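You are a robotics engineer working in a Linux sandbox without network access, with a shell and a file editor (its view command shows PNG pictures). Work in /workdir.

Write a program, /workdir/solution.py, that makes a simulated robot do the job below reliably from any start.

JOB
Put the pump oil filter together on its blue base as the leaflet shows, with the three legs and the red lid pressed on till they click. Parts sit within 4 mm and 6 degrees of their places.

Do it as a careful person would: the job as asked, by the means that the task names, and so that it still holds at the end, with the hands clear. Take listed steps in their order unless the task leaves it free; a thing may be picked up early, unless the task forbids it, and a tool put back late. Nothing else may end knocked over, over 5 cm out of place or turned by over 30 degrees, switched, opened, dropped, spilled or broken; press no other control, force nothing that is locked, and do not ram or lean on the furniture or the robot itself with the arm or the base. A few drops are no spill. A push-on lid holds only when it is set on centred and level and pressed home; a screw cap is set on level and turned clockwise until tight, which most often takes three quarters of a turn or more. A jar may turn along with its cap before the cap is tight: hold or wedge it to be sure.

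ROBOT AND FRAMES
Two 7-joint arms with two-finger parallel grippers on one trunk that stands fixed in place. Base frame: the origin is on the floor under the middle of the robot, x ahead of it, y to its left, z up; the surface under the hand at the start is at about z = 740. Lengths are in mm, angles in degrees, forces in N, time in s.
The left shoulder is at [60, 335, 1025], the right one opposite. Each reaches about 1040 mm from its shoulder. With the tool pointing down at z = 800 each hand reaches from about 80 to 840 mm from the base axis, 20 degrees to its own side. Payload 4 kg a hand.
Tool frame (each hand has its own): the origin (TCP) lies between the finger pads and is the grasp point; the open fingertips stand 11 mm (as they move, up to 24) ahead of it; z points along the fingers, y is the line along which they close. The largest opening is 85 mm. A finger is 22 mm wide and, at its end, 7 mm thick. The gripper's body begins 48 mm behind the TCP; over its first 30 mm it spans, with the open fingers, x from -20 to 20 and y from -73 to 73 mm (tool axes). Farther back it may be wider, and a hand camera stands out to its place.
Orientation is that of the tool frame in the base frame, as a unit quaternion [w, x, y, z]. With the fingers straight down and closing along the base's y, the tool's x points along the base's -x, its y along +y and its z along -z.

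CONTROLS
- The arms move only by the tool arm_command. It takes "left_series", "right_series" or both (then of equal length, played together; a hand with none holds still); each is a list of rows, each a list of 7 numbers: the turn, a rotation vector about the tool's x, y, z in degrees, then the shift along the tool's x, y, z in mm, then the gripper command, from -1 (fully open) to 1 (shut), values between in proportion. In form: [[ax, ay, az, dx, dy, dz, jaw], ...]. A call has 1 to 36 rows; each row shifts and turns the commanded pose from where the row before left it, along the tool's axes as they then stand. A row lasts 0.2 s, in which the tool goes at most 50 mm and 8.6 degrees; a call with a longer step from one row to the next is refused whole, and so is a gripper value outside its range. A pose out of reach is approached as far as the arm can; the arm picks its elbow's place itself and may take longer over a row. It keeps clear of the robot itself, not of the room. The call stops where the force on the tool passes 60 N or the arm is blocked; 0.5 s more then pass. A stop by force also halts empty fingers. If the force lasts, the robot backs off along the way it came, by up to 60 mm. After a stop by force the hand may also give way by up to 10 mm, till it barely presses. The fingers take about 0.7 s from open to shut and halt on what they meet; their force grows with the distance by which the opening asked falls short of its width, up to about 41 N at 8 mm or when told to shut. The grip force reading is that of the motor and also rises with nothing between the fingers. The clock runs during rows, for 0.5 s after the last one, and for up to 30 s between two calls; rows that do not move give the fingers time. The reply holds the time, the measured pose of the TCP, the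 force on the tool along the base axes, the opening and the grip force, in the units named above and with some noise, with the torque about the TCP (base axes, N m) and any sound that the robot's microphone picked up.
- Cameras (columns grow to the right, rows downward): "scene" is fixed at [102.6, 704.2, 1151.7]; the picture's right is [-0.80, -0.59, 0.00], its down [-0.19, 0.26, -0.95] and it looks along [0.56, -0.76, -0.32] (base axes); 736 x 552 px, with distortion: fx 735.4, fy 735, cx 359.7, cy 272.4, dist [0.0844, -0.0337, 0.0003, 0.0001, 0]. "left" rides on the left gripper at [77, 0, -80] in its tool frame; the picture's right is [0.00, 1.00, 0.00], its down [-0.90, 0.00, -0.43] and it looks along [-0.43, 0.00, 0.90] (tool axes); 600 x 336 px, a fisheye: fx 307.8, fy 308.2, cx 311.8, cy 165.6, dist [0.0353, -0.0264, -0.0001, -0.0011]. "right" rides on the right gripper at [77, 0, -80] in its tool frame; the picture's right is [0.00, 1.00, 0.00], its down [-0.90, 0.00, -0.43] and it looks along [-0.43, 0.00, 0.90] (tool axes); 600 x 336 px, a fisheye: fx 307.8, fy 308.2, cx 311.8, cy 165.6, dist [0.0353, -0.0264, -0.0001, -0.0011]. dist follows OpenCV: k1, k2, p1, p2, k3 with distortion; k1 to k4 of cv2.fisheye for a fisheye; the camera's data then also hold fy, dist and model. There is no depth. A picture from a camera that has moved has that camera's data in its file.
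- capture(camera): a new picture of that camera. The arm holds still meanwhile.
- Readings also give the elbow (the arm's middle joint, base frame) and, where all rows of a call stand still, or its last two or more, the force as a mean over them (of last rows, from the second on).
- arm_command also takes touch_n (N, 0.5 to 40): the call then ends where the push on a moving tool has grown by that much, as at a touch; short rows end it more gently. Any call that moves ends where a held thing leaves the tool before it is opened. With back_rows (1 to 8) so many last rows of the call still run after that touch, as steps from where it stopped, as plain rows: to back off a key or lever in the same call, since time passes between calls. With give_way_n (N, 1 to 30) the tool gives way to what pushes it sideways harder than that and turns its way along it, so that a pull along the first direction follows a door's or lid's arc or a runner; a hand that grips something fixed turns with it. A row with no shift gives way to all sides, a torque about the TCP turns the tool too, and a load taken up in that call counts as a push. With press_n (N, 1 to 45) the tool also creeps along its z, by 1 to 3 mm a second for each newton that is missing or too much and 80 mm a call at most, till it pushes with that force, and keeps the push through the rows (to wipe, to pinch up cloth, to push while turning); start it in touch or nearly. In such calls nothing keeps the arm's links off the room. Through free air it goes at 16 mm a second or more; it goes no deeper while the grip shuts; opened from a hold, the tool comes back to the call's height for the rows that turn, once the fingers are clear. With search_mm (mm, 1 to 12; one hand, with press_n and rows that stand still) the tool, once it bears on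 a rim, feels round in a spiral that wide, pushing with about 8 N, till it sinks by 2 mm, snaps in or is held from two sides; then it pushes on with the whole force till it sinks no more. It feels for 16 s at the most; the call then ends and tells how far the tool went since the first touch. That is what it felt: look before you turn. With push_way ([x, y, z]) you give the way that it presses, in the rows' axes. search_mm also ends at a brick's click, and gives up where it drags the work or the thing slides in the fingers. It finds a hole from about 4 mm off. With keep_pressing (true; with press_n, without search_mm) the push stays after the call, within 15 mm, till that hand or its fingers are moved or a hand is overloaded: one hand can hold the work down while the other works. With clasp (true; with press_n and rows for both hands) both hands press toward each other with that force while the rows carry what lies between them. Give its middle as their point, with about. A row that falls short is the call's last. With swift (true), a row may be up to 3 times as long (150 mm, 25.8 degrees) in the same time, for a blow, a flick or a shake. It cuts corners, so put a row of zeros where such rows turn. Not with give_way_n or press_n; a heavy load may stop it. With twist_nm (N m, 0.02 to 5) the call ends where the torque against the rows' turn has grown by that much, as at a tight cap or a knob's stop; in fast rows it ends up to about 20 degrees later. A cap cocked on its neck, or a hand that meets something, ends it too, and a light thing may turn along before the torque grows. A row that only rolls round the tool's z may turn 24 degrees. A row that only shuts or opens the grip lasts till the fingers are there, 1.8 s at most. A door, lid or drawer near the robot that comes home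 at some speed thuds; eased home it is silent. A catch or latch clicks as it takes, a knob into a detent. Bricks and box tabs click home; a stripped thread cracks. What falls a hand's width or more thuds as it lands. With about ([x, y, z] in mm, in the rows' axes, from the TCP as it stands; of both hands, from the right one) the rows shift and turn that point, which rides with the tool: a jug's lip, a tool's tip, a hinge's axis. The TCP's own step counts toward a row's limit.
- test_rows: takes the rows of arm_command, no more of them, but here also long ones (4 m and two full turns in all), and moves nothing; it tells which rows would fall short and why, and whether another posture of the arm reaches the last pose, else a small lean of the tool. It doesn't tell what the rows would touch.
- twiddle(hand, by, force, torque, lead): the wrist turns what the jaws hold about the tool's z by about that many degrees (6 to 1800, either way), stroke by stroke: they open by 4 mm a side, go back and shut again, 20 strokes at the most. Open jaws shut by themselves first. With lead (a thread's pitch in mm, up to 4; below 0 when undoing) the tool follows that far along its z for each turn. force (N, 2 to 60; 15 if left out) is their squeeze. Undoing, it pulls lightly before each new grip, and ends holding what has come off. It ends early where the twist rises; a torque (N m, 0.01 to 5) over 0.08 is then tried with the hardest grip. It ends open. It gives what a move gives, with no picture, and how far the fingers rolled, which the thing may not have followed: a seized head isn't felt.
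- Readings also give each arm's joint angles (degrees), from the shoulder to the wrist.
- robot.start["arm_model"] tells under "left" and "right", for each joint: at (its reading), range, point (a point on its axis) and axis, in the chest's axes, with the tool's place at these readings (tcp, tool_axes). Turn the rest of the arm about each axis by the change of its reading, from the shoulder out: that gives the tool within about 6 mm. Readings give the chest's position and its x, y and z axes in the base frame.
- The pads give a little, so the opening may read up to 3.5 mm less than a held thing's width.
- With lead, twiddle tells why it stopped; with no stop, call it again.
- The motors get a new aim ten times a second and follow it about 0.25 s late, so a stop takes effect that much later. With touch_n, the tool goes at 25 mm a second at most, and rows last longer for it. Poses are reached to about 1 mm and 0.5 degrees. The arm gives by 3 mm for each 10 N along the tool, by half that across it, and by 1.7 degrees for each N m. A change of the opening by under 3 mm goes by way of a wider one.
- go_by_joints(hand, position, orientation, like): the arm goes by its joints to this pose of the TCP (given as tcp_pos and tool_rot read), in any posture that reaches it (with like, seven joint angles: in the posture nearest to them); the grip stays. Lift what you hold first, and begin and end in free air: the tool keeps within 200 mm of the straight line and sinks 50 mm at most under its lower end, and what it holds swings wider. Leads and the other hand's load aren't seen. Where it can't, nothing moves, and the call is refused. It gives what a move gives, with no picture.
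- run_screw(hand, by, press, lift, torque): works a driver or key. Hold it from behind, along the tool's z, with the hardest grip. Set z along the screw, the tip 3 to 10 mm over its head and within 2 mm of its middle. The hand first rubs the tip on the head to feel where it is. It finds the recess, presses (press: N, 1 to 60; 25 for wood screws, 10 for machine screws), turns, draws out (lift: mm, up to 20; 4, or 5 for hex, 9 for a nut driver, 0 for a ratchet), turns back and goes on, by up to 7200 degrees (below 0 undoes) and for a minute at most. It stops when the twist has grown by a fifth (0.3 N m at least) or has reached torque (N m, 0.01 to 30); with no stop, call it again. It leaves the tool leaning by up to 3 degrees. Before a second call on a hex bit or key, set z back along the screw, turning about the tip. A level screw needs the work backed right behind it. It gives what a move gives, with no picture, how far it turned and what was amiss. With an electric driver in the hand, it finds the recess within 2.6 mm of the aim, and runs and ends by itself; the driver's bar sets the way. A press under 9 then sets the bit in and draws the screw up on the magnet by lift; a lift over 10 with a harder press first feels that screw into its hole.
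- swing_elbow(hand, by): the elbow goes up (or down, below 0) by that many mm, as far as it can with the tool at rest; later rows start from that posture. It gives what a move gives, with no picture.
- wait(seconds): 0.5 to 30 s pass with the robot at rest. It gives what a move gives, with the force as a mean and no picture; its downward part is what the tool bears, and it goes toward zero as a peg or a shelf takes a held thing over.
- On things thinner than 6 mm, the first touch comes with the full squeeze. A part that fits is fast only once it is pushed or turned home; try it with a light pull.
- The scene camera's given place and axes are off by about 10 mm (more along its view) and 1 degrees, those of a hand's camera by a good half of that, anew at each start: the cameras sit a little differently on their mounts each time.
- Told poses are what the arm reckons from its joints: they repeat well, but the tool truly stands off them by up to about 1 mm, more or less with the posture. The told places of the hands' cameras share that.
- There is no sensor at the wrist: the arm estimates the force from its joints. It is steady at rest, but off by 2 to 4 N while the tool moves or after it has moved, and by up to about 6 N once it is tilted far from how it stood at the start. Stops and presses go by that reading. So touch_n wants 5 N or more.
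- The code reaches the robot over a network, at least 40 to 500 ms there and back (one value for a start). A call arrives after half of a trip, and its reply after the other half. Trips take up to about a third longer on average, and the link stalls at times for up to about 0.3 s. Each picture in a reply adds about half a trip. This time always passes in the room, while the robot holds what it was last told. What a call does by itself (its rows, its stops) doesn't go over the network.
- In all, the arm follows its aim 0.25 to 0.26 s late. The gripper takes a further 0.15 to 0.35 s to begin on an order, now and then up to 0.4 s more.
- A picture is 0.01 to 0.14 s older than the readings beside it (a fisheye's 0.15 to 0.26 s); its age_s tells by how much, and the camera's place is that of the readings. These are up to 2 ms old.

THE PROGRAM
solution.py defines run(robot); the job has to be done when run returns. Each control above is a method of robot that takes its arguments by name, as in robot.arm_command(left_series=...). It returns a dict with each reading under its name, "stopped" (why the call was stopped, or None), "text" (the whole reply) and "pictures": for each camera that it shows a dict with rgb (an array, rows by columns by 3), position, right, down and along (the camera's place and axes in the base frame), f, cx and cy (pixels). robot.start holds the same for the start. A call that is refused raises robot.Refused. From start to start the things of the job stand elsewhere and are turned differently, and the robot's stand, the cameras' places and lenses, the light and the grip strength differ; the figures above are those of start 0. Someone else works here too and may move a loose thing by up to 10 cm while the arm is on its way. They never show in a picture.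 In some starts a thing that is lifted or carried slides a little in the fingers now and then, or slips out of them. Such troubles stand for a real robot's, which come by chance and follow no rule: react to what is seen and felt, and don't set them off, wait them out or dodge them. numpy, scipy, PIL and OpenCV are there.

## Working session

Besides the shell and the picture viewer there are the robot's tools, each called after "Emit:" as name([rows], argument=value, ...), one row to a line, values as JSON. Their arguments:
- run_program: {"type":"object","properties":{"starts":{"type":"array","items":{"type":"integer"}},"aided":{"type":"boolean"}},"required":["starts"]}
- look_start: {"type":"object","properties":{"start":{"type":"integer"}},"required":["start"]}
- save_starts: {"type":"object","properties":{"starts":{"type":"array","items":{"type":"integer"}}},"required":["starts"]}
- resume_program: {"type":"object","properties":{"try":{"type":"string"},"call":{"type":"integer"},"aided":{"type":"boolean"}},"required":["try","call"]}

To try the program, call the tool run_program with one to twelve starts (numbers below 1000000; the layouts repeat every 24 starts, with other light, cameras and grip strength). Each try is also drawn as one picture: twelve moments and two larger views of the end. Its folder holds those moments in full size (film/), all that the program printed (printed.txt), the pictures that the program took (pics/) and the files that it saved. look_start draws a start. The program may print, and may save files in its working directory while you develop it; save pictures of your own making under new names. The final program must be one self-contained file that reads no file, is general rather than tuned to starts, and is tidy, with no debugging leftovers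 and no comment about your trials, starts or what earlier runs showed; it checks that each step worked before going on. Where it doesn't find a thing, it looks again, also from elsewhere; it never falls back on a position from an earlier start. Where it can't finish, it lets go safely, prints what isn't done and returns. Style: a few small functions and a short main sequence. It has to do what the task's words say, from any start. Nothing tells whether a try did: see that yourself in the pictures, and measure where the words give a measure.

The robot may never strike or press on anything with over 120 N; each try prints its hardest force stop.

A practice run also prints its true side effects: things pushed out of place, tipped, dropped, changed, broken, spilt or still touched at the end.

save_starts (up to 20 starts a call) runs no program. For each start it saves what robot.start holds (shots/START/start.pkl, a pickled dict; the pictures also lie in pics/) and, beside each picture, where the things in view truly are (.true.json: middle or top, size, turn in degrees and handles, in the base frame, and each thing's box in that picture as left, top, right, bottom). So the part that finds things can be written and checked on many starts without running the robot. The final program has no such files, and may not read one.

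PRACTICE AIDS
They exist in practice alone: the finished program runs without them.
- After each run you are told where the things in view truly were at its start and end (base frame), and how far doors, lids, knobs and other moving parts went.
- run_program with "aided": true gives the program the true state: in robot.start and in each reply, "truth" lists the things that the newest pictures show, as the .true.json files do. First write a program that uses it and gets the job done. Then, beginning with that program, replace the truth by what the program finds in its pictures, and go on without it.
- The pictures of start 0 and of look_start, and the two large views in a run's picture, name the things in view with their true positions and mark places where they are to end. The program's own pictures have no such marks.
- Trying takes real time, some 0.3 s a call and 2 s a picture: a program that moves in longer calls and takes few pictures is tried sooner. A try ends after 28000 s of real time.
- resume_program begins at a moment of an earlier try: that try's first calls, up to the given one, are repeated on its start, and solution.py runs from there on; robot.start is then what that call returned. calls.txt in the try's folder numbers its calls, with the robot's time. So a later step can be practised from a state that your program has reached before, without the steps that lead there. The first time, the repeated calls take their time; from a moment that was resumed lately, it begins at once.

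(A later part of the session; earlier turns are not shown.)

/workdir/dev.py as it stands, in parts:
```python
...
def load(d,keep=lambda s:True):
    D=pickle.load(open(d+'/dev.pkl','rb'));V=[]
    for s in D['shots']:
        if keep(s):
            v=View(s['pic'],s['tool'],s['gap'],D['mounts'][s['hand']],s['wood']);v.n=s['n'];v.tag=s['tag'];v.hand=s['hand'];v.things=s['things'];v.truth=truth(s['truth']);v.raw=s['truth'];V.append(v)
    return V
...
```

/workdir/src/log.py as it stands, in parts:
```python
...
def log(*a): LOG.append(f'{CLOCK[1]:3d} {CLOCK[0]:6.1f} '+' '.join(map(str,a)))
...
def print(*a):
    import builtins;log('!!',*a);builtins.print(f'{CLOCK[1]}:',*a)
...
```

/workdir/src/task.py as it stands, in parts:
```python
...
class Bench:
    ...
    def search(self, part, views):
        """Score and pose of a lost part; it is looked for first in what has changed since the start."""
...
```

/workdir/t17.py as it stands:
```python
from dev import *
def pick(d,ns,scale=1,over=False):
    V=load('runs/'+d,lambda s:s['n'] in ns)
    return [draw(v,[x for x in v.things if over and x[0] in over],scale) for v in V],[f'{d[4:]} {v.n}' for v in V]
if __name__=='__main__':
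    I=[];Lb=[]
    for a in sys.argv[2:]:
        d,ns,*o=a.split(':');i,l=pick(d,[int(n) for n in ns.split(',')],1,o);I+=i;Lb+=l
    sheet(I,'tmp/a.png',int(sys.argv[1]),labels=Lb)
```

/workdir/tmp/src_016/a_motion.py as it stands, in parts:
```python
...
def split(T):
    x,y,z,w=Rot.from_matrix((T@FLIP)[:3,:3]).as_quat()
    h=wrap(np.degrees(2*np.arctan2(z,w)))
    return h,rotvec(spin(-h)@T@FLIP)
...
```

```bash
cd /workdir && ./L 018_start36 261 306 | grep -E "funnel|!!" | cut -c1-150; echo; ./L 018_start30 300 335 | grep -E "funnel|!!" | cut -c1-150; echo; ./F 018_start38 250 272 "funnel|base|bracket"; echo;  ./L 018_start32 238 335 | grep -E "cartridge|!!" | cut -c1-150; echo; ./L 018_start34 170 255 | grep -E "bracket|!!" | cut -c1-150; grep -h seatfit runs/018*/log.txt | awk '{n[$4]++; if(n[$4]==1||$5<m[$4])m[$4]=$5} END{for(k in n)print k,n[k],m[k]}'
```

```text
261 !! the funnel slipped out
275 recheck 0.02 funnel@[475.7 177.4 740. ] t0.0 ERR[-101.3 -210.6 26. ] t62 moved [-0.2 -0.5 -0. ]
275 detect 0.45 funnel@[598.4 374.6 744.4] t63.0 ERR[-8.2 4.9 26. ] t62
283 settle 0.38 funnel@[599. 375.3 744.4] t63.0 ERR[-7.7 3.8 26. ] t62
283 settle 0.24 funnel@[530.4 409.2 744.4] t63.0 ERR[-17.1 1.9 26. ] t62
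283 settle 0.22 funnel@[536.5 396.4 769.8] t117.0 ERR[-11. -10.5 5.4] t62
283 settle 0.20 funnel@[559.2 400.7 740. ] t0.0 ERR[-17.8 12.7 26. ] t62
283 !! the funnel is not where it was
297 detect 0.43 funnel@[598.1 373.7 744.4] t63.0 ERR[-8.4 5. 26. ] t62
305 settle 0.37 funnel@[601.3 372.7 744.4] t63.0 ERR[-5.2 3.3 26. ] t62
305 settle 0.25 funnel@[530.8 408.7 744.4] t63.0 ERR[-16.8 0.8 26. ] t62
305 settle 0.22 funnel@[536.2 395.7 769.8] t117.0 ERR[-11.3 -11.3 5.4] t62
305 settle 0.20 funnel@[560.5 401.3 740. ] t0.0 ERR[-16.5 13.3 26. ] t62
305 !! the funnel is not where it was

303 recheck 0.78 funnel@[593.4 126.3 744.4] t63.0 ERR[ 4.7 0.8 28. ] t62 moved [-0.1 -1.4 -0. ]
305 recheck 0.81 funnel@[593.6 126.3 744.4] t63.0 ERR[ 4.9 0.6 28. ] t62 moved [0.2 0. 0. ]
309 in_fingers 0.83 funnel@[ 503.6 -221.9 790.8] t79.0 ERR[10.7 -5.8 16.8] t79 moved [-0.1 -0.2 0.2]
311 lower True off [-0.2 0.6 0.7] funnel@[ 502.9 -221.9 759.8] t80.0 ERR[ 9.9 -5.8 -15. ] t79
319 settle 0.38 funnel@[ 505.3 -217.5 759.8] t80.0 ERR[14.1 -7.5 26. ] t63
319 settle 0.30 funnel@[ 548.8 -294.2 759.8] t80.0 ERR[ 9.8 -24.3 26. ] t63
319 settle 0.22 funnel@[ 541. -285. 769.5] t100.0 ERR[ 2.2 -15. 18.1] t63
319 settle 0.24 funnel@[ 532.3 -257.3 740. ] t0.0 ERR[ 17.3 -17.3 26. ] t63
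319 !! the funnel is not where it was
335 detect 0.61 funnel@[ 502.5 -218.4 744.4] t63.0 ERR[11.1 -7.2 26. ] t63

250 INSPECT None True True lid@[679.8 45.5 921.5] t1.0 ERR[-0.2 0.6 1. ] t0 off [ 0.3 -0.2 0.3]
256 settle 0.69 funnel@[612.5 218.1 744.4] t63.0 ERR[ 4.8 6.1 22. ] t62
256 settle 0.24 funnel@[636.7 291.7 744.4] t63.0 ERR[ 4.1 19.7 22. ] t62
256 settle 0.18 funnel@[624.8 282.2 769.8] t117.0 ERR[-6.7 10.2 1.4] t62
256 settle 0.22 funnel@[631.4 261.9 740. ] t0.0 ERR[11.4 19.9 22. ] t62
256 CLOSER funnel@[612.5 218.1 744.4] t63.0 ERR[ 4.8 6.1 22. ] t62
256 == PLAN funnel left grasp [-10.5 0. 62.6] lean 31 head 74 seat
258 recheck 0.89 funnel@[613.1 216.8 744.4] t63.0 ERR[ 5.9 4.8 22. ] t62 moved [ 0.6 -1.3 0. ]
260 recheck 0.74 funnel@[612.6 214.6 744.4] t63.0 ERR[ 4.8 2.6 22. ] t62 moved [-0.6 -2.2 0. ]
264 in_fingers 0.69 funnel@[679.8 46.8 995.7] t1.1 ERR[-1.8 -0.5 7.6] t2 moved [-0.4 -0.1 9.4]
264 recheck 0.13 bracket@[680.3 46.4 856.4] t0.3 ERR[1.3 1.4 0.1] t0 moved [ 1. 0.9 -0. ]
264 recheck 0.10 base@[680.3 48.9 740. ] t0.0 ERR[ 2. 2.8 -0. ] t0 moved [0.8 3.6 0. ]
266 in_fingers 0.65 funnel@[612.9 217.2 775.1] t63.1 ERR[ 7.5 10.2 26.6] t62 moved [ 0. -0.1 0.2]
269 in_fingers 0.72 funnel@[612.5 218.1 749.1] t63.1 ERR[ 6.8 11.2 26.6] t62 moved [ 0. 0.2 -0.1]
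269 lower True off [0.1 0. 4.6] funnel@[612.5 218.1 744.4] t63.0 ERR[ 6.8 11.1 22. ] t62
271 !! the funnel did not go into its place

238 !! the cartridge slipped out
252 recheck 0.02 cartridge@[574.8 149.5 740. ] t0.0 ERR[ 256.8 -136.5 6. ] t90 moved [-1.4 0.9 0. ]
252 detect 0.72 cartridge@[311.8 261.9 762. ] t90.0 ERR[0.3 1.1 6. ] t90
258 settle 0.73 cartridge@[310. 260.7 762. ] t90.0 ERR[-1.5 -0.1 6. ] t90
258 settle 0.74 cartridge@[323.1 311.2 762. ] t90.0 ERR[-1.5 -0. 6. ] t90
258 settle 0.74 cartridge@[323.1 311.2 762. ] t90.0 ERR[-1.5 -0. 6. ] t90
258 settle 0.30 cartridge@[316.7 281.2 740. ] t0.0 ERR[-1.3 -4.8 6. ] t90
258 CLOSER cartridge@[323.1 311.2 762. ] t90.0 ERR[-1.5 -0. 6. ] t90
258 == PLAN cartridge left grasp [-10.3 0. 57.3] lean 50 head -105 to [519.9 250. 740. ] t0
262 recheck 0.41 cartridge@[326. 317.7 762. ] t90.0 ERR[1.4 6.4 6. ] t90 moved [2.8 6.5 0. ]
264 !! the cartridge is not where it was
278 detect 0.72 cartridge@[311.7 261.5 762. ] t90.0 ERR[0.2 0.7 6. ] t90
284 settle 0.74 cartridge@[310.6 260.3 762. ] t90.0 ERR[-0.8 -0.5 6. ] t90
284 settle 0.75 cartridge@[323.7 310.9 762. ] t90.0 ERR[-1. -0.3 6. ] t90
284 settle 0.75 cartridge@[323.7 310.9 762. ] t90.0 ERR[-1. -0.3 6. ] t90
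284 settle 0.32 cartridge@[316.6 280.8 740. ] t0.0 ERR[-1.4 -5.1 6. ] t90
284 CLOSER cartridge@[323.7 310.9 762. ] t90.0 ERR[-1. -0.3 6. ] t90
284 == PLAN cartridge left grasp [-10.3 0. 57.3] lean 50 head -105 to [519.9 250. 740. ] t0
288 recheck 0.42 cartridge@[325.5 314.7 762. ] t90.0 ERR[0.9 3.5 6. ] t90 moved [1.7 3.8 0. ]
290 recheck 0.31 cartridge@[328.4 324.9 762. ] t90.0 ERR[ 3.7 13.7 6. ] t90 moved [ 3. 10.2 0. ]
293 in_fingers 0.60 cartridge@[519.3 250. 746.3] t0.2 ERR[ 0.3 -0.9 -28.8] t0 moved [ -0. 0.1 -25.9]
295 lower True off [ -0.5 -1. -20.3] cartridge@[519.9 250. 740. ] t0.0 ERR[ 0.9 -1. -35. ] t0
297 == PLAN cartridge right grasp [-6.1 0. 62.2] lean 16 head 60 seat
301 recheck 0.04 cartridge@[529.7 264.6 740. ] t0.0 ERR[-40.3 -59.4 -0. ] t0 moved [ 9.8 14.6 0. ]
303 !! the cartridge is not where it was
319 detect 0.70 cartridge@[569.7 324.5 740. ] t0.0 ERR[-0.2 0.5 -0. ] t0
319 == PLAN cartridge left grasp [-3.1 0. 61.3] lean 8 head -23 seat
323 recheck 0.81 cartridge@[568.2 324.9 740. ] t0.0 ERR[-1.8 0.8 -0. ] t0 moved [-1.5 0.4 0. ]
325 recheck 0.65 cartridge@[567.3 324.5 740. ] t0.0 ERR[-2.7 0.5 -0. ] t0 moved [-0.9 -0.3 0. ]
329 in_fingers 0.76 cartridge@[666.3 2.8 963.4] t0.9 ERR[-1.8 0.4 1. ] t1 moved [ 0.2 -0.3 0.1]
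331 lower True off [-0.2 0.2 0. ] cartridge@[667.5 3.6 895.4] t0.5 ERR[ -0.6 1.5 -66.8] t1

170 !! the bracket slipped out
184 recheck 0.64 bracket@[596.8 224.6 740. ] t0.0 ERR[-2. 2.5 0. ] t0 moved [-2.2 -7.8 0. ]
184 == PLAN bracket left grasp [ 47.1 -22. 25.3] lean 0 head -51 seat
188 recheck 0.57 bracket@[597.1 223.4 740. ] t0.0 ERR[-1.9 1.4 0. ] t0 moved [ 0.4 -1.2 -0. ]
190 recheck 0.54 bracket@[596.9 223.4 740. ] t0.0 ERR[-2.2 1.4 0. ] t0 moved [-0.2 0. 0. ]
193 in_fingers 0.41 bracket@[641.8 112.9 911.3] t5.2 ERR[-1.4 -3.2 -2.5] t1 moved [1.2 0.3 3.8]
195 in_fingers 0.49 bracket@[641.6 114.1 914. ] t4.6 ERR[-0.6 -1.9 -2. ] t1 moved [ 0.4 0.6 -0.4]
197 in_fingers 0.60 bracket@[641.9 115.1 911.9] t3.8 ERR[-0. -0.8 -2.1] t1 moved [ 0.3 0.8 -0.8]
199 in_fingers 0.88 bracket@[639.5 116.1 909.5] t0.6 ERR[-0.7 -0.4 -0.2] t0 moved [-0.5 0.6 -2.2]
201 in_fingers 0.88 bracket@[639.8 116. 908.2] t0.6 ERR[-0.4 -0.3 -0.3] t0 moved [-0. -0. -0.1]
203 in_fingers 0.88 bracket@[639.9 115.9 908.4] t1.1 ERR[-0.3 0.5 0.5] t1 moved [ 0. -0. 0.]
207 in_fingers 0.88 bracket@[592. 84.4 868.8] t1.5 ERR[-1.1 0.1 -0.1] t1 moved [ 0. -0.1 -0. ]
207 lower False off [-40.8 63. 11.9] bracket@[632.8 21.3 857. ] t0.0 ERR[ 45.7 -49.9 -10. ] t1
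209 in_fingers 0.88 bracket@[590.8 85.5 908.4] t1.4 ERR[-0.3 0.3 0.6] t1 moved [ 0. -0. 0.]
211 in_fingers 0.89 bracket@[590.9 85.6 908.2] t1.4 ERR[-0.2 0.4 0.4] t1 moved [-0. -0. -0.]
213 in_fingers 0.88 bracket@[590.9 85.6 908.2] t1.4 ERR[-0.2 0.4 0.4] t1 moved [ 0. -0. -0.]
215 in_fingers 0.88 bracket@[590.9 85.6 908.2] t1.4 ERR[-0.2 0.3 0.4] t1 moved [ 0. -0. -0.]
217 in_fingers 0.88 bracket@[590.9 85.6 908.2] t1.4 ERR[-0.2 0.3 0.4] t1 moved [ 0. -0. -0.]
219 in_fingers 0.88 bracket@[590.9 85.6 908.2] t1.4 ERR[-0.2 0.3 0.4] t1 moved [ 0. -0. -0.]
223 in_fingers 0.88 bracket@[577.6 74. 904.9] t1.1 ERR[-0.7 0.4 0.6] t1 moved [ 0. -0. -0.]
224 lower True off [-55.1 53.1 -32. ] bracket@[632.3 21.2 857. ] t0.0 ERR[ 60.2 -39. -46. ] t1
226 == PLAN bracket right grasp [ 47.1 -22. 25.3] lean 0 head 64 seat
230 recheck 0.21 bracket@[633.3 27.3 857. ] t0.0 ERR[ 88.2 -2. 117. ] t8 moved [1. 6.1 0. ]
235 seatfit bracket 0.34
235 !! the bracket is not where it was
251 detect 0.76 bracket@[548. 39.1 740. ] t0.0 ERR[-1.4 -1.6 -0. ] t8
funnel 10 0.08
strainer 8 0.65
leg 26 0.12
lid 8 0.81
cartridge 8 0.72
spreader 8 0.83
beaker 8 0.89
cup 8 0.79
bracket 9 0.34
```

```bash
cd /workdir && ./L 018_start34 184 226 a | grep -vE "recheck|in_fingers" | cut -c1-200; export OMP_NUM_THREADS=1; python t17.py 3 018_start36:279,281,283:funnel 018_start34:188,193,199
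```

```text
184 == PLAN bracket left grasp [ 47.1 -22. 25.3] lean 0 head -51 seat
185 r make_way.park 14 [ 400.8 -449.5 1050.9] F [0.5 0.2 0.1] gap 85.1 q [-38 9 -21 96 3 75 16] 
186 swing [107.0, -374.0, 1441.0] [-38 9 -21 96 3 75 16]
187 l take.travel 17 [563.1 263.7 826. ] F [ 1.8 0.9 -1.3] gap 47.2 q [ 29 44 36 92 150 -54 -112] 
189 l shift.take 17 {'touch_n': 8} [564.8 264.5 765.5] F [ 1.7 0.6 -0.1] gap 47.2 q [ 26 50 32 94 146 -46 -108] 
191 l take.grip 1 [564.8 264.3 765.7] F [1.3 1.4 0. ] gap 27.5 q [ 26 50 32 94 146 -46 -108] 
192 l bring.travel 33 [589.9 100.2 932.9] F [-0.9 1.1 -0.1] gap 27.5 q [ 53 79 116 69 92 -117 -175] 
194 l bring.travel 14 [589.2 100.8 935.9] F [-0.3 0.9 -1.3] gap 27.5 q [ 53 78 116 69 92 -118 -175] 
196 l bring.travel 14 [589.3 101. 934.7] F [-0.7 0. -1. ] gap 27.5 q [ 53 78 115 69 92 -117 -175] 
198 l bring.travel 14 [587.5 100.9 934.6] F [ 1.1 -0.3 -0.7] gap 27.5 q [ 53 78 115 69 92 -117 -175] 
200 l bring.travel 14 [587.8 100.9 933.4] F [ 1. -0.2 -1. ] gap 27.5 q [ 53 78 115 70 92 -117 -175] 
202 l bring.travel 14 [587.7 100.9 933.3] F [ 1.1 0. -0.6] gap 27.5 q [ 53 78 115 70 92 -117 -175] 
204 l lower 29 [586.3 100.6 933.1] F [ 1.4 0.6 -0.8] gap 27.5 q [ 54 78 115 70 92 -117 -175] 
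205 l lower 36 {'touch_n': 8} [556. 79.6 905.3] F [-0.1 1. -1.6] gap 27.5 q [ 60 81 114 79 94 -114 -176] 
206 l lower 16 {'touch_n': 8} [539.8 68.2 893. ] F [ 0.1 1.4 -0.7] gap 27.5 q [ 62 84 118 81 91 -117 -175] 
207 lower False off [-40.8 63. 11.9] bracket@[632.8 21.3 857. ] t0.0 ERR[ 45.7 -49.9 -10. ] t1
208 l bring.travel 13 [538.6 69.4 932.6] F [ 1.1 0.8 -1.8] gap 27.5 q [ 62 80 118 78 95 -118 -176] 
210 l bring.travel 13 [538.7 69.5 932.4] F [ 0.8 1.5 -1.4] gap 27.5 q [ 62 80 118 78 95 -118 -176] 
212 l bring.travel 13 [538.7 69.5 932.4] F [ 0.7 2. -1. ] gap 27.5 q [ 62 80 118 78 95 -118 -176] 
214 l bring.travel 13 [538.7 69.5 932.4] F [ 0.8 1.3 -0.7] gap 27.5 q [ 62 80 118 78 95 -118 -176] 
216 l bring.travel 13 [538.7 69.5 932.4] F [ 0.6 1. -1. ] gap 27.5 q [ 62 80 118 78 95 -118 -176] 
218 l bring.travel 13 [538.7 69.5 932.4] F [ 0.6 1.2 -0.8] gap 27.5 q [ 62 80 118 78 95 -118 -176] 
220 l lower 26 [538.2 68.8 932. ] F [ 1.3 0.8 -1.3] gap 27.5 q [ 62 80 118 78 95 -118 -175] 
221 l lower 36 {'touch_n': 8} [537.3 67.6 932.1] F [ 0.9 0.8 -1.8] gap 27.5 q [ 62 80 118 78 95 -118 -175] 
222 l lower 13 {'touch_n': 8} [525.3 58.9 929.5] F [ 1. -0.4 -1.3] gap 27.5 q [ 64 80 118 79 96 -118 -175] 
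224 l put.lower 3 {'press_n': 10, 'search_mm': 4, 'push_way': [-0.017625489846989705, 0.011890354290149452, 0.9997739552431382]} [524.8 59.3 849.5] F [ 1.6 -0.6 -1.8] gap
224 lower True off [-55.1 53.1 -32. ] bracket@[632.3 21.2 857. ] t0.0 ERR[ 60.2 -39. -46. ] t1
225 l shift.grip 1 [525.6 59.5 849.4] F [ 1.1 -0.4 -0.8] gap 39.7 q [ 66 86 112 85 92 -111 -174] 
226 l shift.rise 6 [525. 59.3 919. ] F [ 1.4 1.2 -0.6] gap 39.7 q [ 65 78 113 80 99 -114 -175] 
226 == PLAN bracket right grasp [ 47.1 -22. 25.3] lean 0 head 64 seat
```

View /workdir/tmp/a.png

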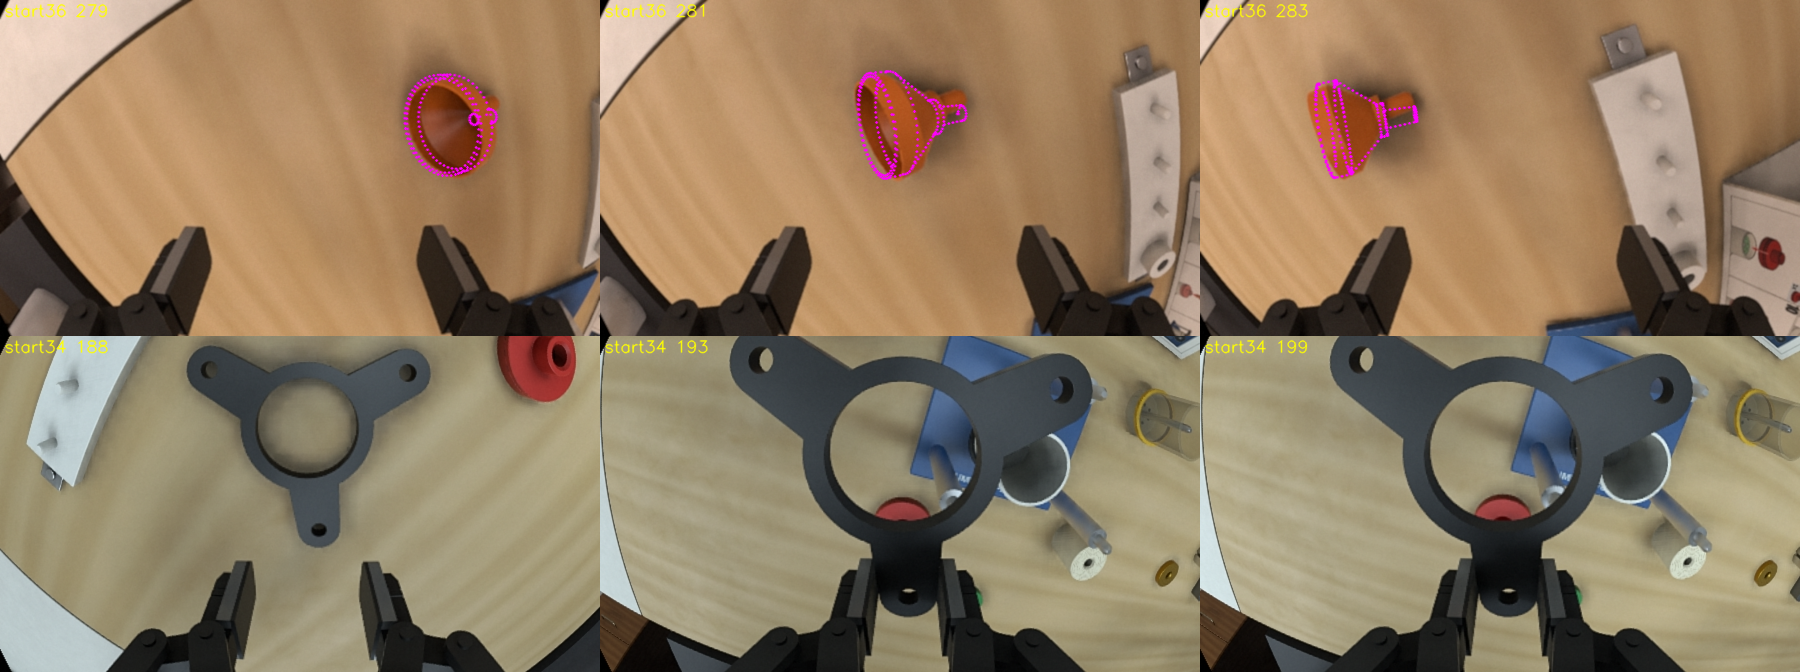

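```bash
cd /workdir && cat > q.py <<'EOF'
import re,glob,sys
for d in sorted(sum([glob.glob(f'runs/{r}_start*') for r in sys.argv[1:]],[])):
    last={};bad={}
    for l in open(d+'/log.txt'):
        m=re.search(r'^ *(\d+) +\S+ +([lr]) (\S+) (\d+) .*?(\[[^\]]*\]) F .* q \[([^\]]*)\]',l)
        if m:
            q=list(map(int,m[6].split()));h=m[2];b=q[5]<12 or abs(q[4])>100 or abs(q[6])>170 or q[5]>114
            if b and not bad.get(h): print(d[5:],last.get(h),'=>',m[1],h,m[3],m[5],q)
            if bad.get(h) and not b: print('     ok again',m[1],h,m[3],q)
            bad[h]=b;last[h]=(m[1],m[3],m[5],q)
EOF
python q.py 015 016 017 018 | cut -c1-230; python -c "
import pickle;s=pickle.load(open('shots/0/start.pkl','rb'));print([j['range'] for j in s['arm_model']['left']['joints']] if 'joints' in s['arm_model']['left'] else s['arm_model']['left'])"
```

```text
016_start6 ('116', 'shift.take', '[491.4 294.3 822.9]', [-63, 59, -61, 123, 34, 13, 50]) => 117 l shift.take [491.  294.2 777.7] [-60, 63, -54, 123, 37, 7, 51]
     ok again 120 l bring.travel [13, 65, -21, 60, 30, 107, 10]
016_start6 ('373', 'look_closer.travel', '[653.5 171.  906. ]', [0, 53, -36, 58, 28, 77, 72]) => 375 l take.travel [720.6 130.1 891.5] [50, 46, 36, 103, -21, -9, -15]
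     ok again 382 l overview.look_from [52, 11, 42, 99, -6, 63, -8]
016_start6 ('402', 'look_closer.travel', '[643.  119.7 906.5]', [29, 50, 21, 57, -17, 76, 59]) => 404 l take.travel [724.  135.1 891.1] [-30, 63, -64, 100, -62, -20, 116]
     ok again 411 l overview.look_from [55, 12, 46, 99, -7, 63, -7]
016_start6 ('433', 'take.travel', '[723.5 137.9 891. ]', [-8, 45, -18, 98, -100, 20, 135]) => 435 l shift.take [723.9 137.7 822.9] [-8, 54, -16, 96, -106, 25, 148]
     ok again 439 l shift.rise [-8, 51, -16, 96, -98, 25, 140]
016_start6 ('462', 'take.travel', '[723.3 137.8 891.1]', [-3, 45, -8, 96, -94, 28, 128]) => 464 l shift.take [724.2 138.9 822.9] [-3, 53, -7, 96, -104, 31, 142]
     ok again 468 l shift.rise [-4, 50, -8, 96, -99, 30, 137]
016_start6 ('483', 'make_way.park', '[ 399.7 -449.4 1050.8]', [-51, 10, -37, 96, 6, 75, 13]) => 493 r take.travel [721.8 126.8 890. ] [28, 62, -40, 69, 102, 54, 80]
     ok again 496 r shift.rise [27, 57, -43, 66, 95, 57, 89]
016_start6 ('519', 'look_closer.travel', '[644.  142.9 906.1]', [13, 49, -12, 58, 9, 74, 61]) => 521 l take.travel [666.4 142.5 906. ] [18, 74, 1, 3, 0, 117, 5]
     ok again 524 l shift.rise [17, 57, -3, 29, 4, 109, 4]
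016_start6 ('545', 'look_closer.travel', '[643.2 139.9 906.1]', [12, 49, -15, 58, 11, 74, 57]) => 547 l take.travel [721.  128.2 891.7] [56, 50, 44, 100, -28, -4, -16]
     ok again 554 l overview.look_from [59, 12, 52, 99, -9, 63, -5]
016_start6 ('574', 'look_closer.travel', '[645.6 150.9 905.9]', [26, 49, 22, 60, -17, 74, 83]) => 576 l take.travel [723.6 137.4 891.5] [-1, 43, -9, 100, -110, 22, 138]
     ok again 583 l overview.look_from [72, 18, 72, 99, -18, 66, 4]
017_start29 ('326', 'take.travel', '[597.2 -42.1 907.9]', [31, 40, -24, 108, 99, 54, 8]) => 328 r shift.take [597.6 -43.6 824.9] [33, 51, -21, 110, 112, 56, -7]
     ok again 332 r bring.travel [-23, 72, -69, 88, 22, 46, 73]
018_start34 ('115', 'close_ups.travel', '[699.1 314.7 826.4]', [8, 57, 16, 57, -14, 68, -69]) => 117 l take.travel [589.2 381.8 870.7] [-37, 34, -26, 124, 38, -14, -5]
     ok again 122 l bring.travel [10, 61, -28, 69, 32, 105, 4]
018_start34 ('148', 'close_ups.travel', '[624.6 145.1 841.4]', [16, 49, -4, 69, 3, 62, -75]) => 150 l take.travel [556.1 238.  849.4] [10, 43, 27, 136, 53, -65, -17]
018_start38 ('127', 'take.travel', '[459.2 321.1 842.1]', [-21, 26, -3, 135, -88, 24, -39]) => 129 l shift.take [460.1 320.5 782.5] [-16, 37, 2, 136, -112, 29, -13]
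     ok again 133 l bring.travel [30, 52, 25, 70, -7, 61, -84]
{'at': [-1.96, 21.36, -42.99, 81.65, 14.49, 82.61, 139.06], 'range': [[-175.0, 175.0], [-126.0, 126.0], [-175.0, 175.0], [2.0, 145.0], [-175.0, 175.0], [-117.0, 117.0], [-175.0, 175.0]], 'point': [[60.0, 330.0, -128.4], [59.8, 335.4, 0.0], [136.2, 344.4, 195.9], [208.9, 342.2, 393.4], [361.2, 202.0, 368.3], [440.5, 133.1, 354.7], [440.4, 132.9, 187.2]], 'axis': [[0.0, 0.0, -1.0], [-0.0341, 0.9994, 0.0], [0.364, 0.0124, 0.9313], [0.6098, 0.7527, -0.2484], [0.7495, -0.6495, -0.1283], [0.6549, 0.7557, -0.0003], [0.0001, -0.0004, -1.0]], 'slides': [False, False, False, False, False, False, False], 'tcp': [440.4, 132.8, 45.2], 'tool_axes': [[-1.0, -0.0006, -0.0001], [-0.0006, 1.0, -0.0004], [0.0001, -0.0004, -1.0]]}
```

```bash
cd /workdir && ls && wc -l src/*.py && cat build.sh && cat src/geo.py src/shapes.py
```

```text
F
L
R
build.sh
close.py
dev.py
e.py
ed.py
exp_common.py
lost.py
m1.py
m2.py
mkbench.py
mkclose.py
pics
q.py
runs
sheet.py
shots
slips.py
solution.py
src
start0
t1.py
t10.py
t11.py
t12.py
t13.py
t14.py
t15.py
t16.py
t17.py
t18.py
t19.py
t2.py
t20.py
t21.py
t22.py
t23.py
t24.py
t3.py
t4.py
t5.py
t6.py
t6b.py
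t7.py
t8.py
t9.py
tmp
vis0.py
   81 src/a_motion.py
  107 src/a_task.py
   22 src/drop.py
   64 src/geo.py
   67 src/log.py
  192 src/move.py
  340 src/see.py
  151 src/shapes.py
  437 src/task.py
 1461 total
#!/bin/bash
cd /workdir/src; cat geo.py shapes.py see.py move.py task.py $( [ -n "$1" ] && echo log.py ) $( [ "$1" = drop ] && echo drop.py ) > ../solution.py; cd ..; python -c "import solution" && wc -l solution.py
from collections import namedtuple
from copy import copy
from functools import cache
from itertools import product

import cv2
import numpy as np
from numpy.linalg import inv, norm
from scipy import ndimage
from scipy.optimize import differential_evolution, least_squares
from scipy.spatial import cKDTree
from scipy.spatial.transform import Rotation

TABLE = 740.0


# ---------------------------------------------------------------- poses

def pose(p=(0, 0, 0), turn=(0, 0, 0)):
    """4 x 4 pose from a place and a rotation vector in degrees."""
    T = np.eye(4)
    T[:3, :3] = cv2.Rodrigues(np.radians(np.array(turn, float)))[0]
    T[:3, 3] = p
    return T


def turn_of(T):
    return Rotation.from_matrix(T[:3, :3]).as_rotvec(degrees=True)


def at(T, points):
    return np.asarray(points) @ T[:3, :3].T + T[:3, 3]


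def up(height):
    return pose((0, 0, height))


def spin(angle):
    return pose(turn=(0, 0, angle))


def tip_over(angle):
    return pose(turn=(0, angle, 0))


def wrap(angle):
    return (angle + 180) % 360 - 180


def angle_between(a, b):
    return np.degrees(np.arctan2(norm(np.cross(a, b)), a @ b))


def circle(radius, start=0, end=360, count=48):
    a = np.radians(np.linspace(start, end, count, endpoint=end - start < 360))
    return radius * np.c_[np.cos(a), np.sin(a)]


def lifted(xy, z):
    return np.c_[xy, np.broadcast_to(z, len(xy))]


FLIP = pose(turn=(180, 0, 0))


# ---------------------------------------------------------------- the kit

def raster(*outlines):
    """Test for lying well inside the outlines (even-odd rule)."""
    image = np.zeros((1024, 1024), np.uint8)
    cv2.fillPoly(image, [np.round(o * 4 + 512).astype(np.int32) for o in outlines], 1)
    image = cv2.erode(image, np.ones((5, 5))) > 0
    return lambda a, b: image[tuple(np.clip(c * 4 + 512.5, 0, 1023).astype(int) for c in (b, a))]


def strokes(starts, ends, spacing=3.0):
    """Evenly spread points on straight lines, and the lines' directions there."""
    length = norm(ends - starts, axis=1)
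    total = np.cumsum(length)
    s = np.arange(spacing / 2, total[-1], spacing)
    i = np.searchsorted(total, s)
    way = (ends - starts)[i] / length[i, None]
    return ends[i] - (total[i] - s)[:, None] * way, way


class Lathe:
    """Turned piece: a profile of (radius, height) corners, from the foot outward and up."""

    def __init__(self, *profile, centre=(0, 0), clear=False, shiny=False):
        self.profile, self.centre, self.clear, self.shiny = np.array(profile, float), np.array([*centre, 0.0]), clear, shiny
        self.filled = raster(np.r_[self.profile, self.profile[::-1] * (-1, 1)] if profile[0][0] == 0 else self.profile)
        rings = [(circle(r, count=int(10 + 1.6 * r)), r, z) for r, z in profile if r]
        self.points = np.vstack([lifted(c, z) for c, r, z in rings]) + self.centre
        self.ways = np.vstack([lifted(c[:, ::-1] * (-1, 1) / r, 0) for c, r, z in rings])

    def holds(self, P):
        return self.filled(np.hypot(P[..., 0] - self.centre[0], P[..., 1] - self.centre[1]), P[..., 2])

    def edges(self, eye, sky):
        """The rings and the flanks; of a shiny piece on its side, only the band that mirrors the ceiling shows."""
        e, lines, band = eye - self.centre, [], self.shiny and abs(sky[2]) < 0.5
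        facing = np.arctan2(*(e / norm(e[:2]) + band * sky)[1::-1])
        for (r0, z0), (r1, z1) in zip(self.profile, self.profile[1:]):
            c = 0.87 if band else (r0 + (r1 - r0) / max(z1 - z0, 1e-3) * (e[2] - z0)) / (norm(e[:2]) + 1e-6)
            if z1 > z0 + 3 and abs(c) < 1:
                for a in facing + np.arccos(c) * np.array([-1, 1]):
                    lines.append([(r * np.cos(a), r * np.sin(a), z) for r, z in ((r0, z0), (r1, z1))])
        if not lines:
            return self.points, self.ways
        points, ways = strokes(*(np.array(lines) + self.centre).transpose(1, 0, 2))
        rings = self.ways @ (-np.sin(facing), np.cos(facing), 0) > (0.87 if band else -2)
        return np.r_[self.points[rings], points], np.r_[self.ways[rings], ways]


class Plate:
    """Flat piece: an outline, and any holes, drawn up from the foot."""
    clear = False

    def __init__(self, height, *outlines):
        self.height, self.filled = height, raster(*outlines)
        corners = [lifted(o, z) for o in outlines for z in (0, height)]
        self.points, self.ways = strokes(np.vstack(corners), np.vstack([np.roll(c, -1, 0) for c in corners]))

    def holds(self, P):
        return self.filled(P[..., 0], P[..., 1]) & (abs(P[..., 2] - self.height / 2) < self.height / 2 - 0.3)

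    def edges(self, eye, sky):
        return self.points, self.ways


def box(x0, x1, y0, y1):
    return np.array([(x0, y0), (x1, y0), (x1, y1), (x0, y1)], float)


def disc(height):
    return Lathe((5, 0), (22, 0), (22, height), (6.8, height), (5, height - 2))


def bracket_outline():
    pieces = []
    for a, b in zip(PIN_ANGLES, (*PIN_ANGLES[1:], PIN_ANGLES[0] + 360)):
        pieces += [at(spin(a), lifted(circle(13, -88, 88, 15) + (62, 0), 0))[:, :2], circle(36, a + 23.5, b - 23.5, 16)]
    return np.vstack(pieces)


PIN_ANGLES = (-25, 90, 205)
PINS = [at(spin(a), (62, 0, 0))[:2] for a in PIN_ANGLES]
RACK_PINS = [(0, -45), (0, 0), (0, 45)]
SOCKET = (0, -105)
SHAPES = dict(
    base=[Plate(10.2, box(-74.8, 74.8, -52.6, 82.1)), Lathe((32.9, 10), (32.9, 14.5), (28.3, 14.5), (28.3, 10)),
          *[Lathe((0, 10), (3, 10), (3, 27), (0, 27), centre=p) for p in PINS]],
    rack=[Plate(12.2, box(-28, 28, -134.8, 65.2)), Lathe((15, 12), (15, 32), (6.5, 32), (6.5, 12), centre=SOCKET),
          *[Lathe((0, 12), (3, 12), (3, 28), (0, 28), centre=p) for p in RACK_PINS]],
    bracket=[Plate(9, bracket_outline(), circle(28), *[circle(4.8, count=12) + p for p in PINS])],
    beaker=[Lathe((0, 0), (25.2, 0), (27.7, 2), (27.7, 78.3), (25, 78.3), (25, 3.5), (0, 3.5))],
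    leg=[Lathe((0, 0), (8, 1), (8, 105.8), (4, 105.8), (4, 119), (2, 122), (0, 122), shiny=True)],
    cup=[Lathe((26.5, 23), (30.2, 23), (30.2, 26.5), (26.5, 26.5)), Lathe((0, 4), (4, 4), (4, 76), (0, 80)),
         Lathe((0, 0), (26.8, 3), (27, 86), (24, 86), (0, 4), clear=True)],
    strainer=[disc(10)], cartridge=[disc(52.2)], spreader=[disc(10)],
    lid=[Lathe((0, 9), (27, 9), (27, 0), (29.9, 0), (29.9, 13), (12, 13), (12, 28), (8.6, 28), (6.5, 26), (0, 9))],
    funnel=[Lathe((3.5, 0), (4.7, 0), (5.5, 19.3), (10, 19.3), (10, 23), (28.1, 45.4), (28.1, 56), (26.4, 56),
                  (26.4, 45.4), (3.5, 21))])


# Colour against the table's wood (brightness, red - green, yellow - blue), then its spread.
TINTS = dict(base=(-.43, -.32, -.62, .3, .13, .2), rack=(.12, -.12, -.26, .25, .05, .08),
             bracket=(-.71, -.11, -.27, .25, .06, .1), beaker=(-.2, -.07, -.15, .3, .04, .07),
             leg=(-.14, -.09, -.21, .3, .05, .09), cup=(-.3, .06, .3, .25, .06, .14),
             strainer=(-.4, .11, .57, .4, .08, .18), cartridge=(-.03, -.05, -.08, .25, .03, .06),
             spreader=(-.45, -.5, -.14, .3, .2, .14), lid=(-.45, .65, .17, .35, .22, .16),
             funnel=(-.81, .45, .66, .35, .13, .2))
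# The mirror-like legs and the clear cup show only so much of their outlines.
FAINT = dict(leg=0.77, cup=0.83)
# The tilts at which a part can come to rest.
TILTS = dict(beaker=(0, 90, 180), leg=(0, 90), cup=(0, 93, 180), cartridge=(0, 90), funnel=(0, 63, 180))
ROUND = set(SHAPES) - {'base', 'rack', 'bracket'}


def filling(piece, spacing):
    low, high = piece.points.min(0), piece.points.max(0)
    points = np.mgrid[tuple(slice(a + 0.5, b, spacing) for a, b in zip(low, high))].reshape(3, -1).T
    return points[piece.holds(points)]


BODIES = {name: np.vstack([(0, 0, 0), *[np.r_[p.points, filling(p, 2)] for p in pieces]])
          for name, pieces in SHAPES.items()}
CORES = {name: np.random.default_rng(0).choice(filling(pieces[0], 1.3), 5000) for name, pieces in SHAPES.items()}


def middle(name, T):
    return at(T, CORES[name].mean(0))


def swatch(name, T):
    """Points of a part that show its colour; a standing leg's flanks only mirror the table."""
    return lifted(circle(6), 105.8) if name == 'leg' and abs(T[2, 2]) > 0.5 else CORES[name][:60]


def has_room(name, T, others):
    """Whether a part could be there without reaching into the table or into another one."""
    P = at(T, CORES[name][:500])
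    inside = [piece.holds(at(inv(O), P)) for other, O in others for piece in SHAPES[other]]
    return at(T, BODIES[name])[:, 2].min() > TABLE - 2.5 and np.sum(inside) < 10


def tilt_of(T):
    return angle_between(T[:3, 2], np.array([0, 0, 1]))


def resting(name, tilt):
    """The pose of a part that rests on the table at that tilt, with its middle over the origin."""
    T = tip_over(tilt)
    return pose((*-middle(name, T)[:2], TABLE - at(T, BODIES[name])[:, 2].min())) @ T
```

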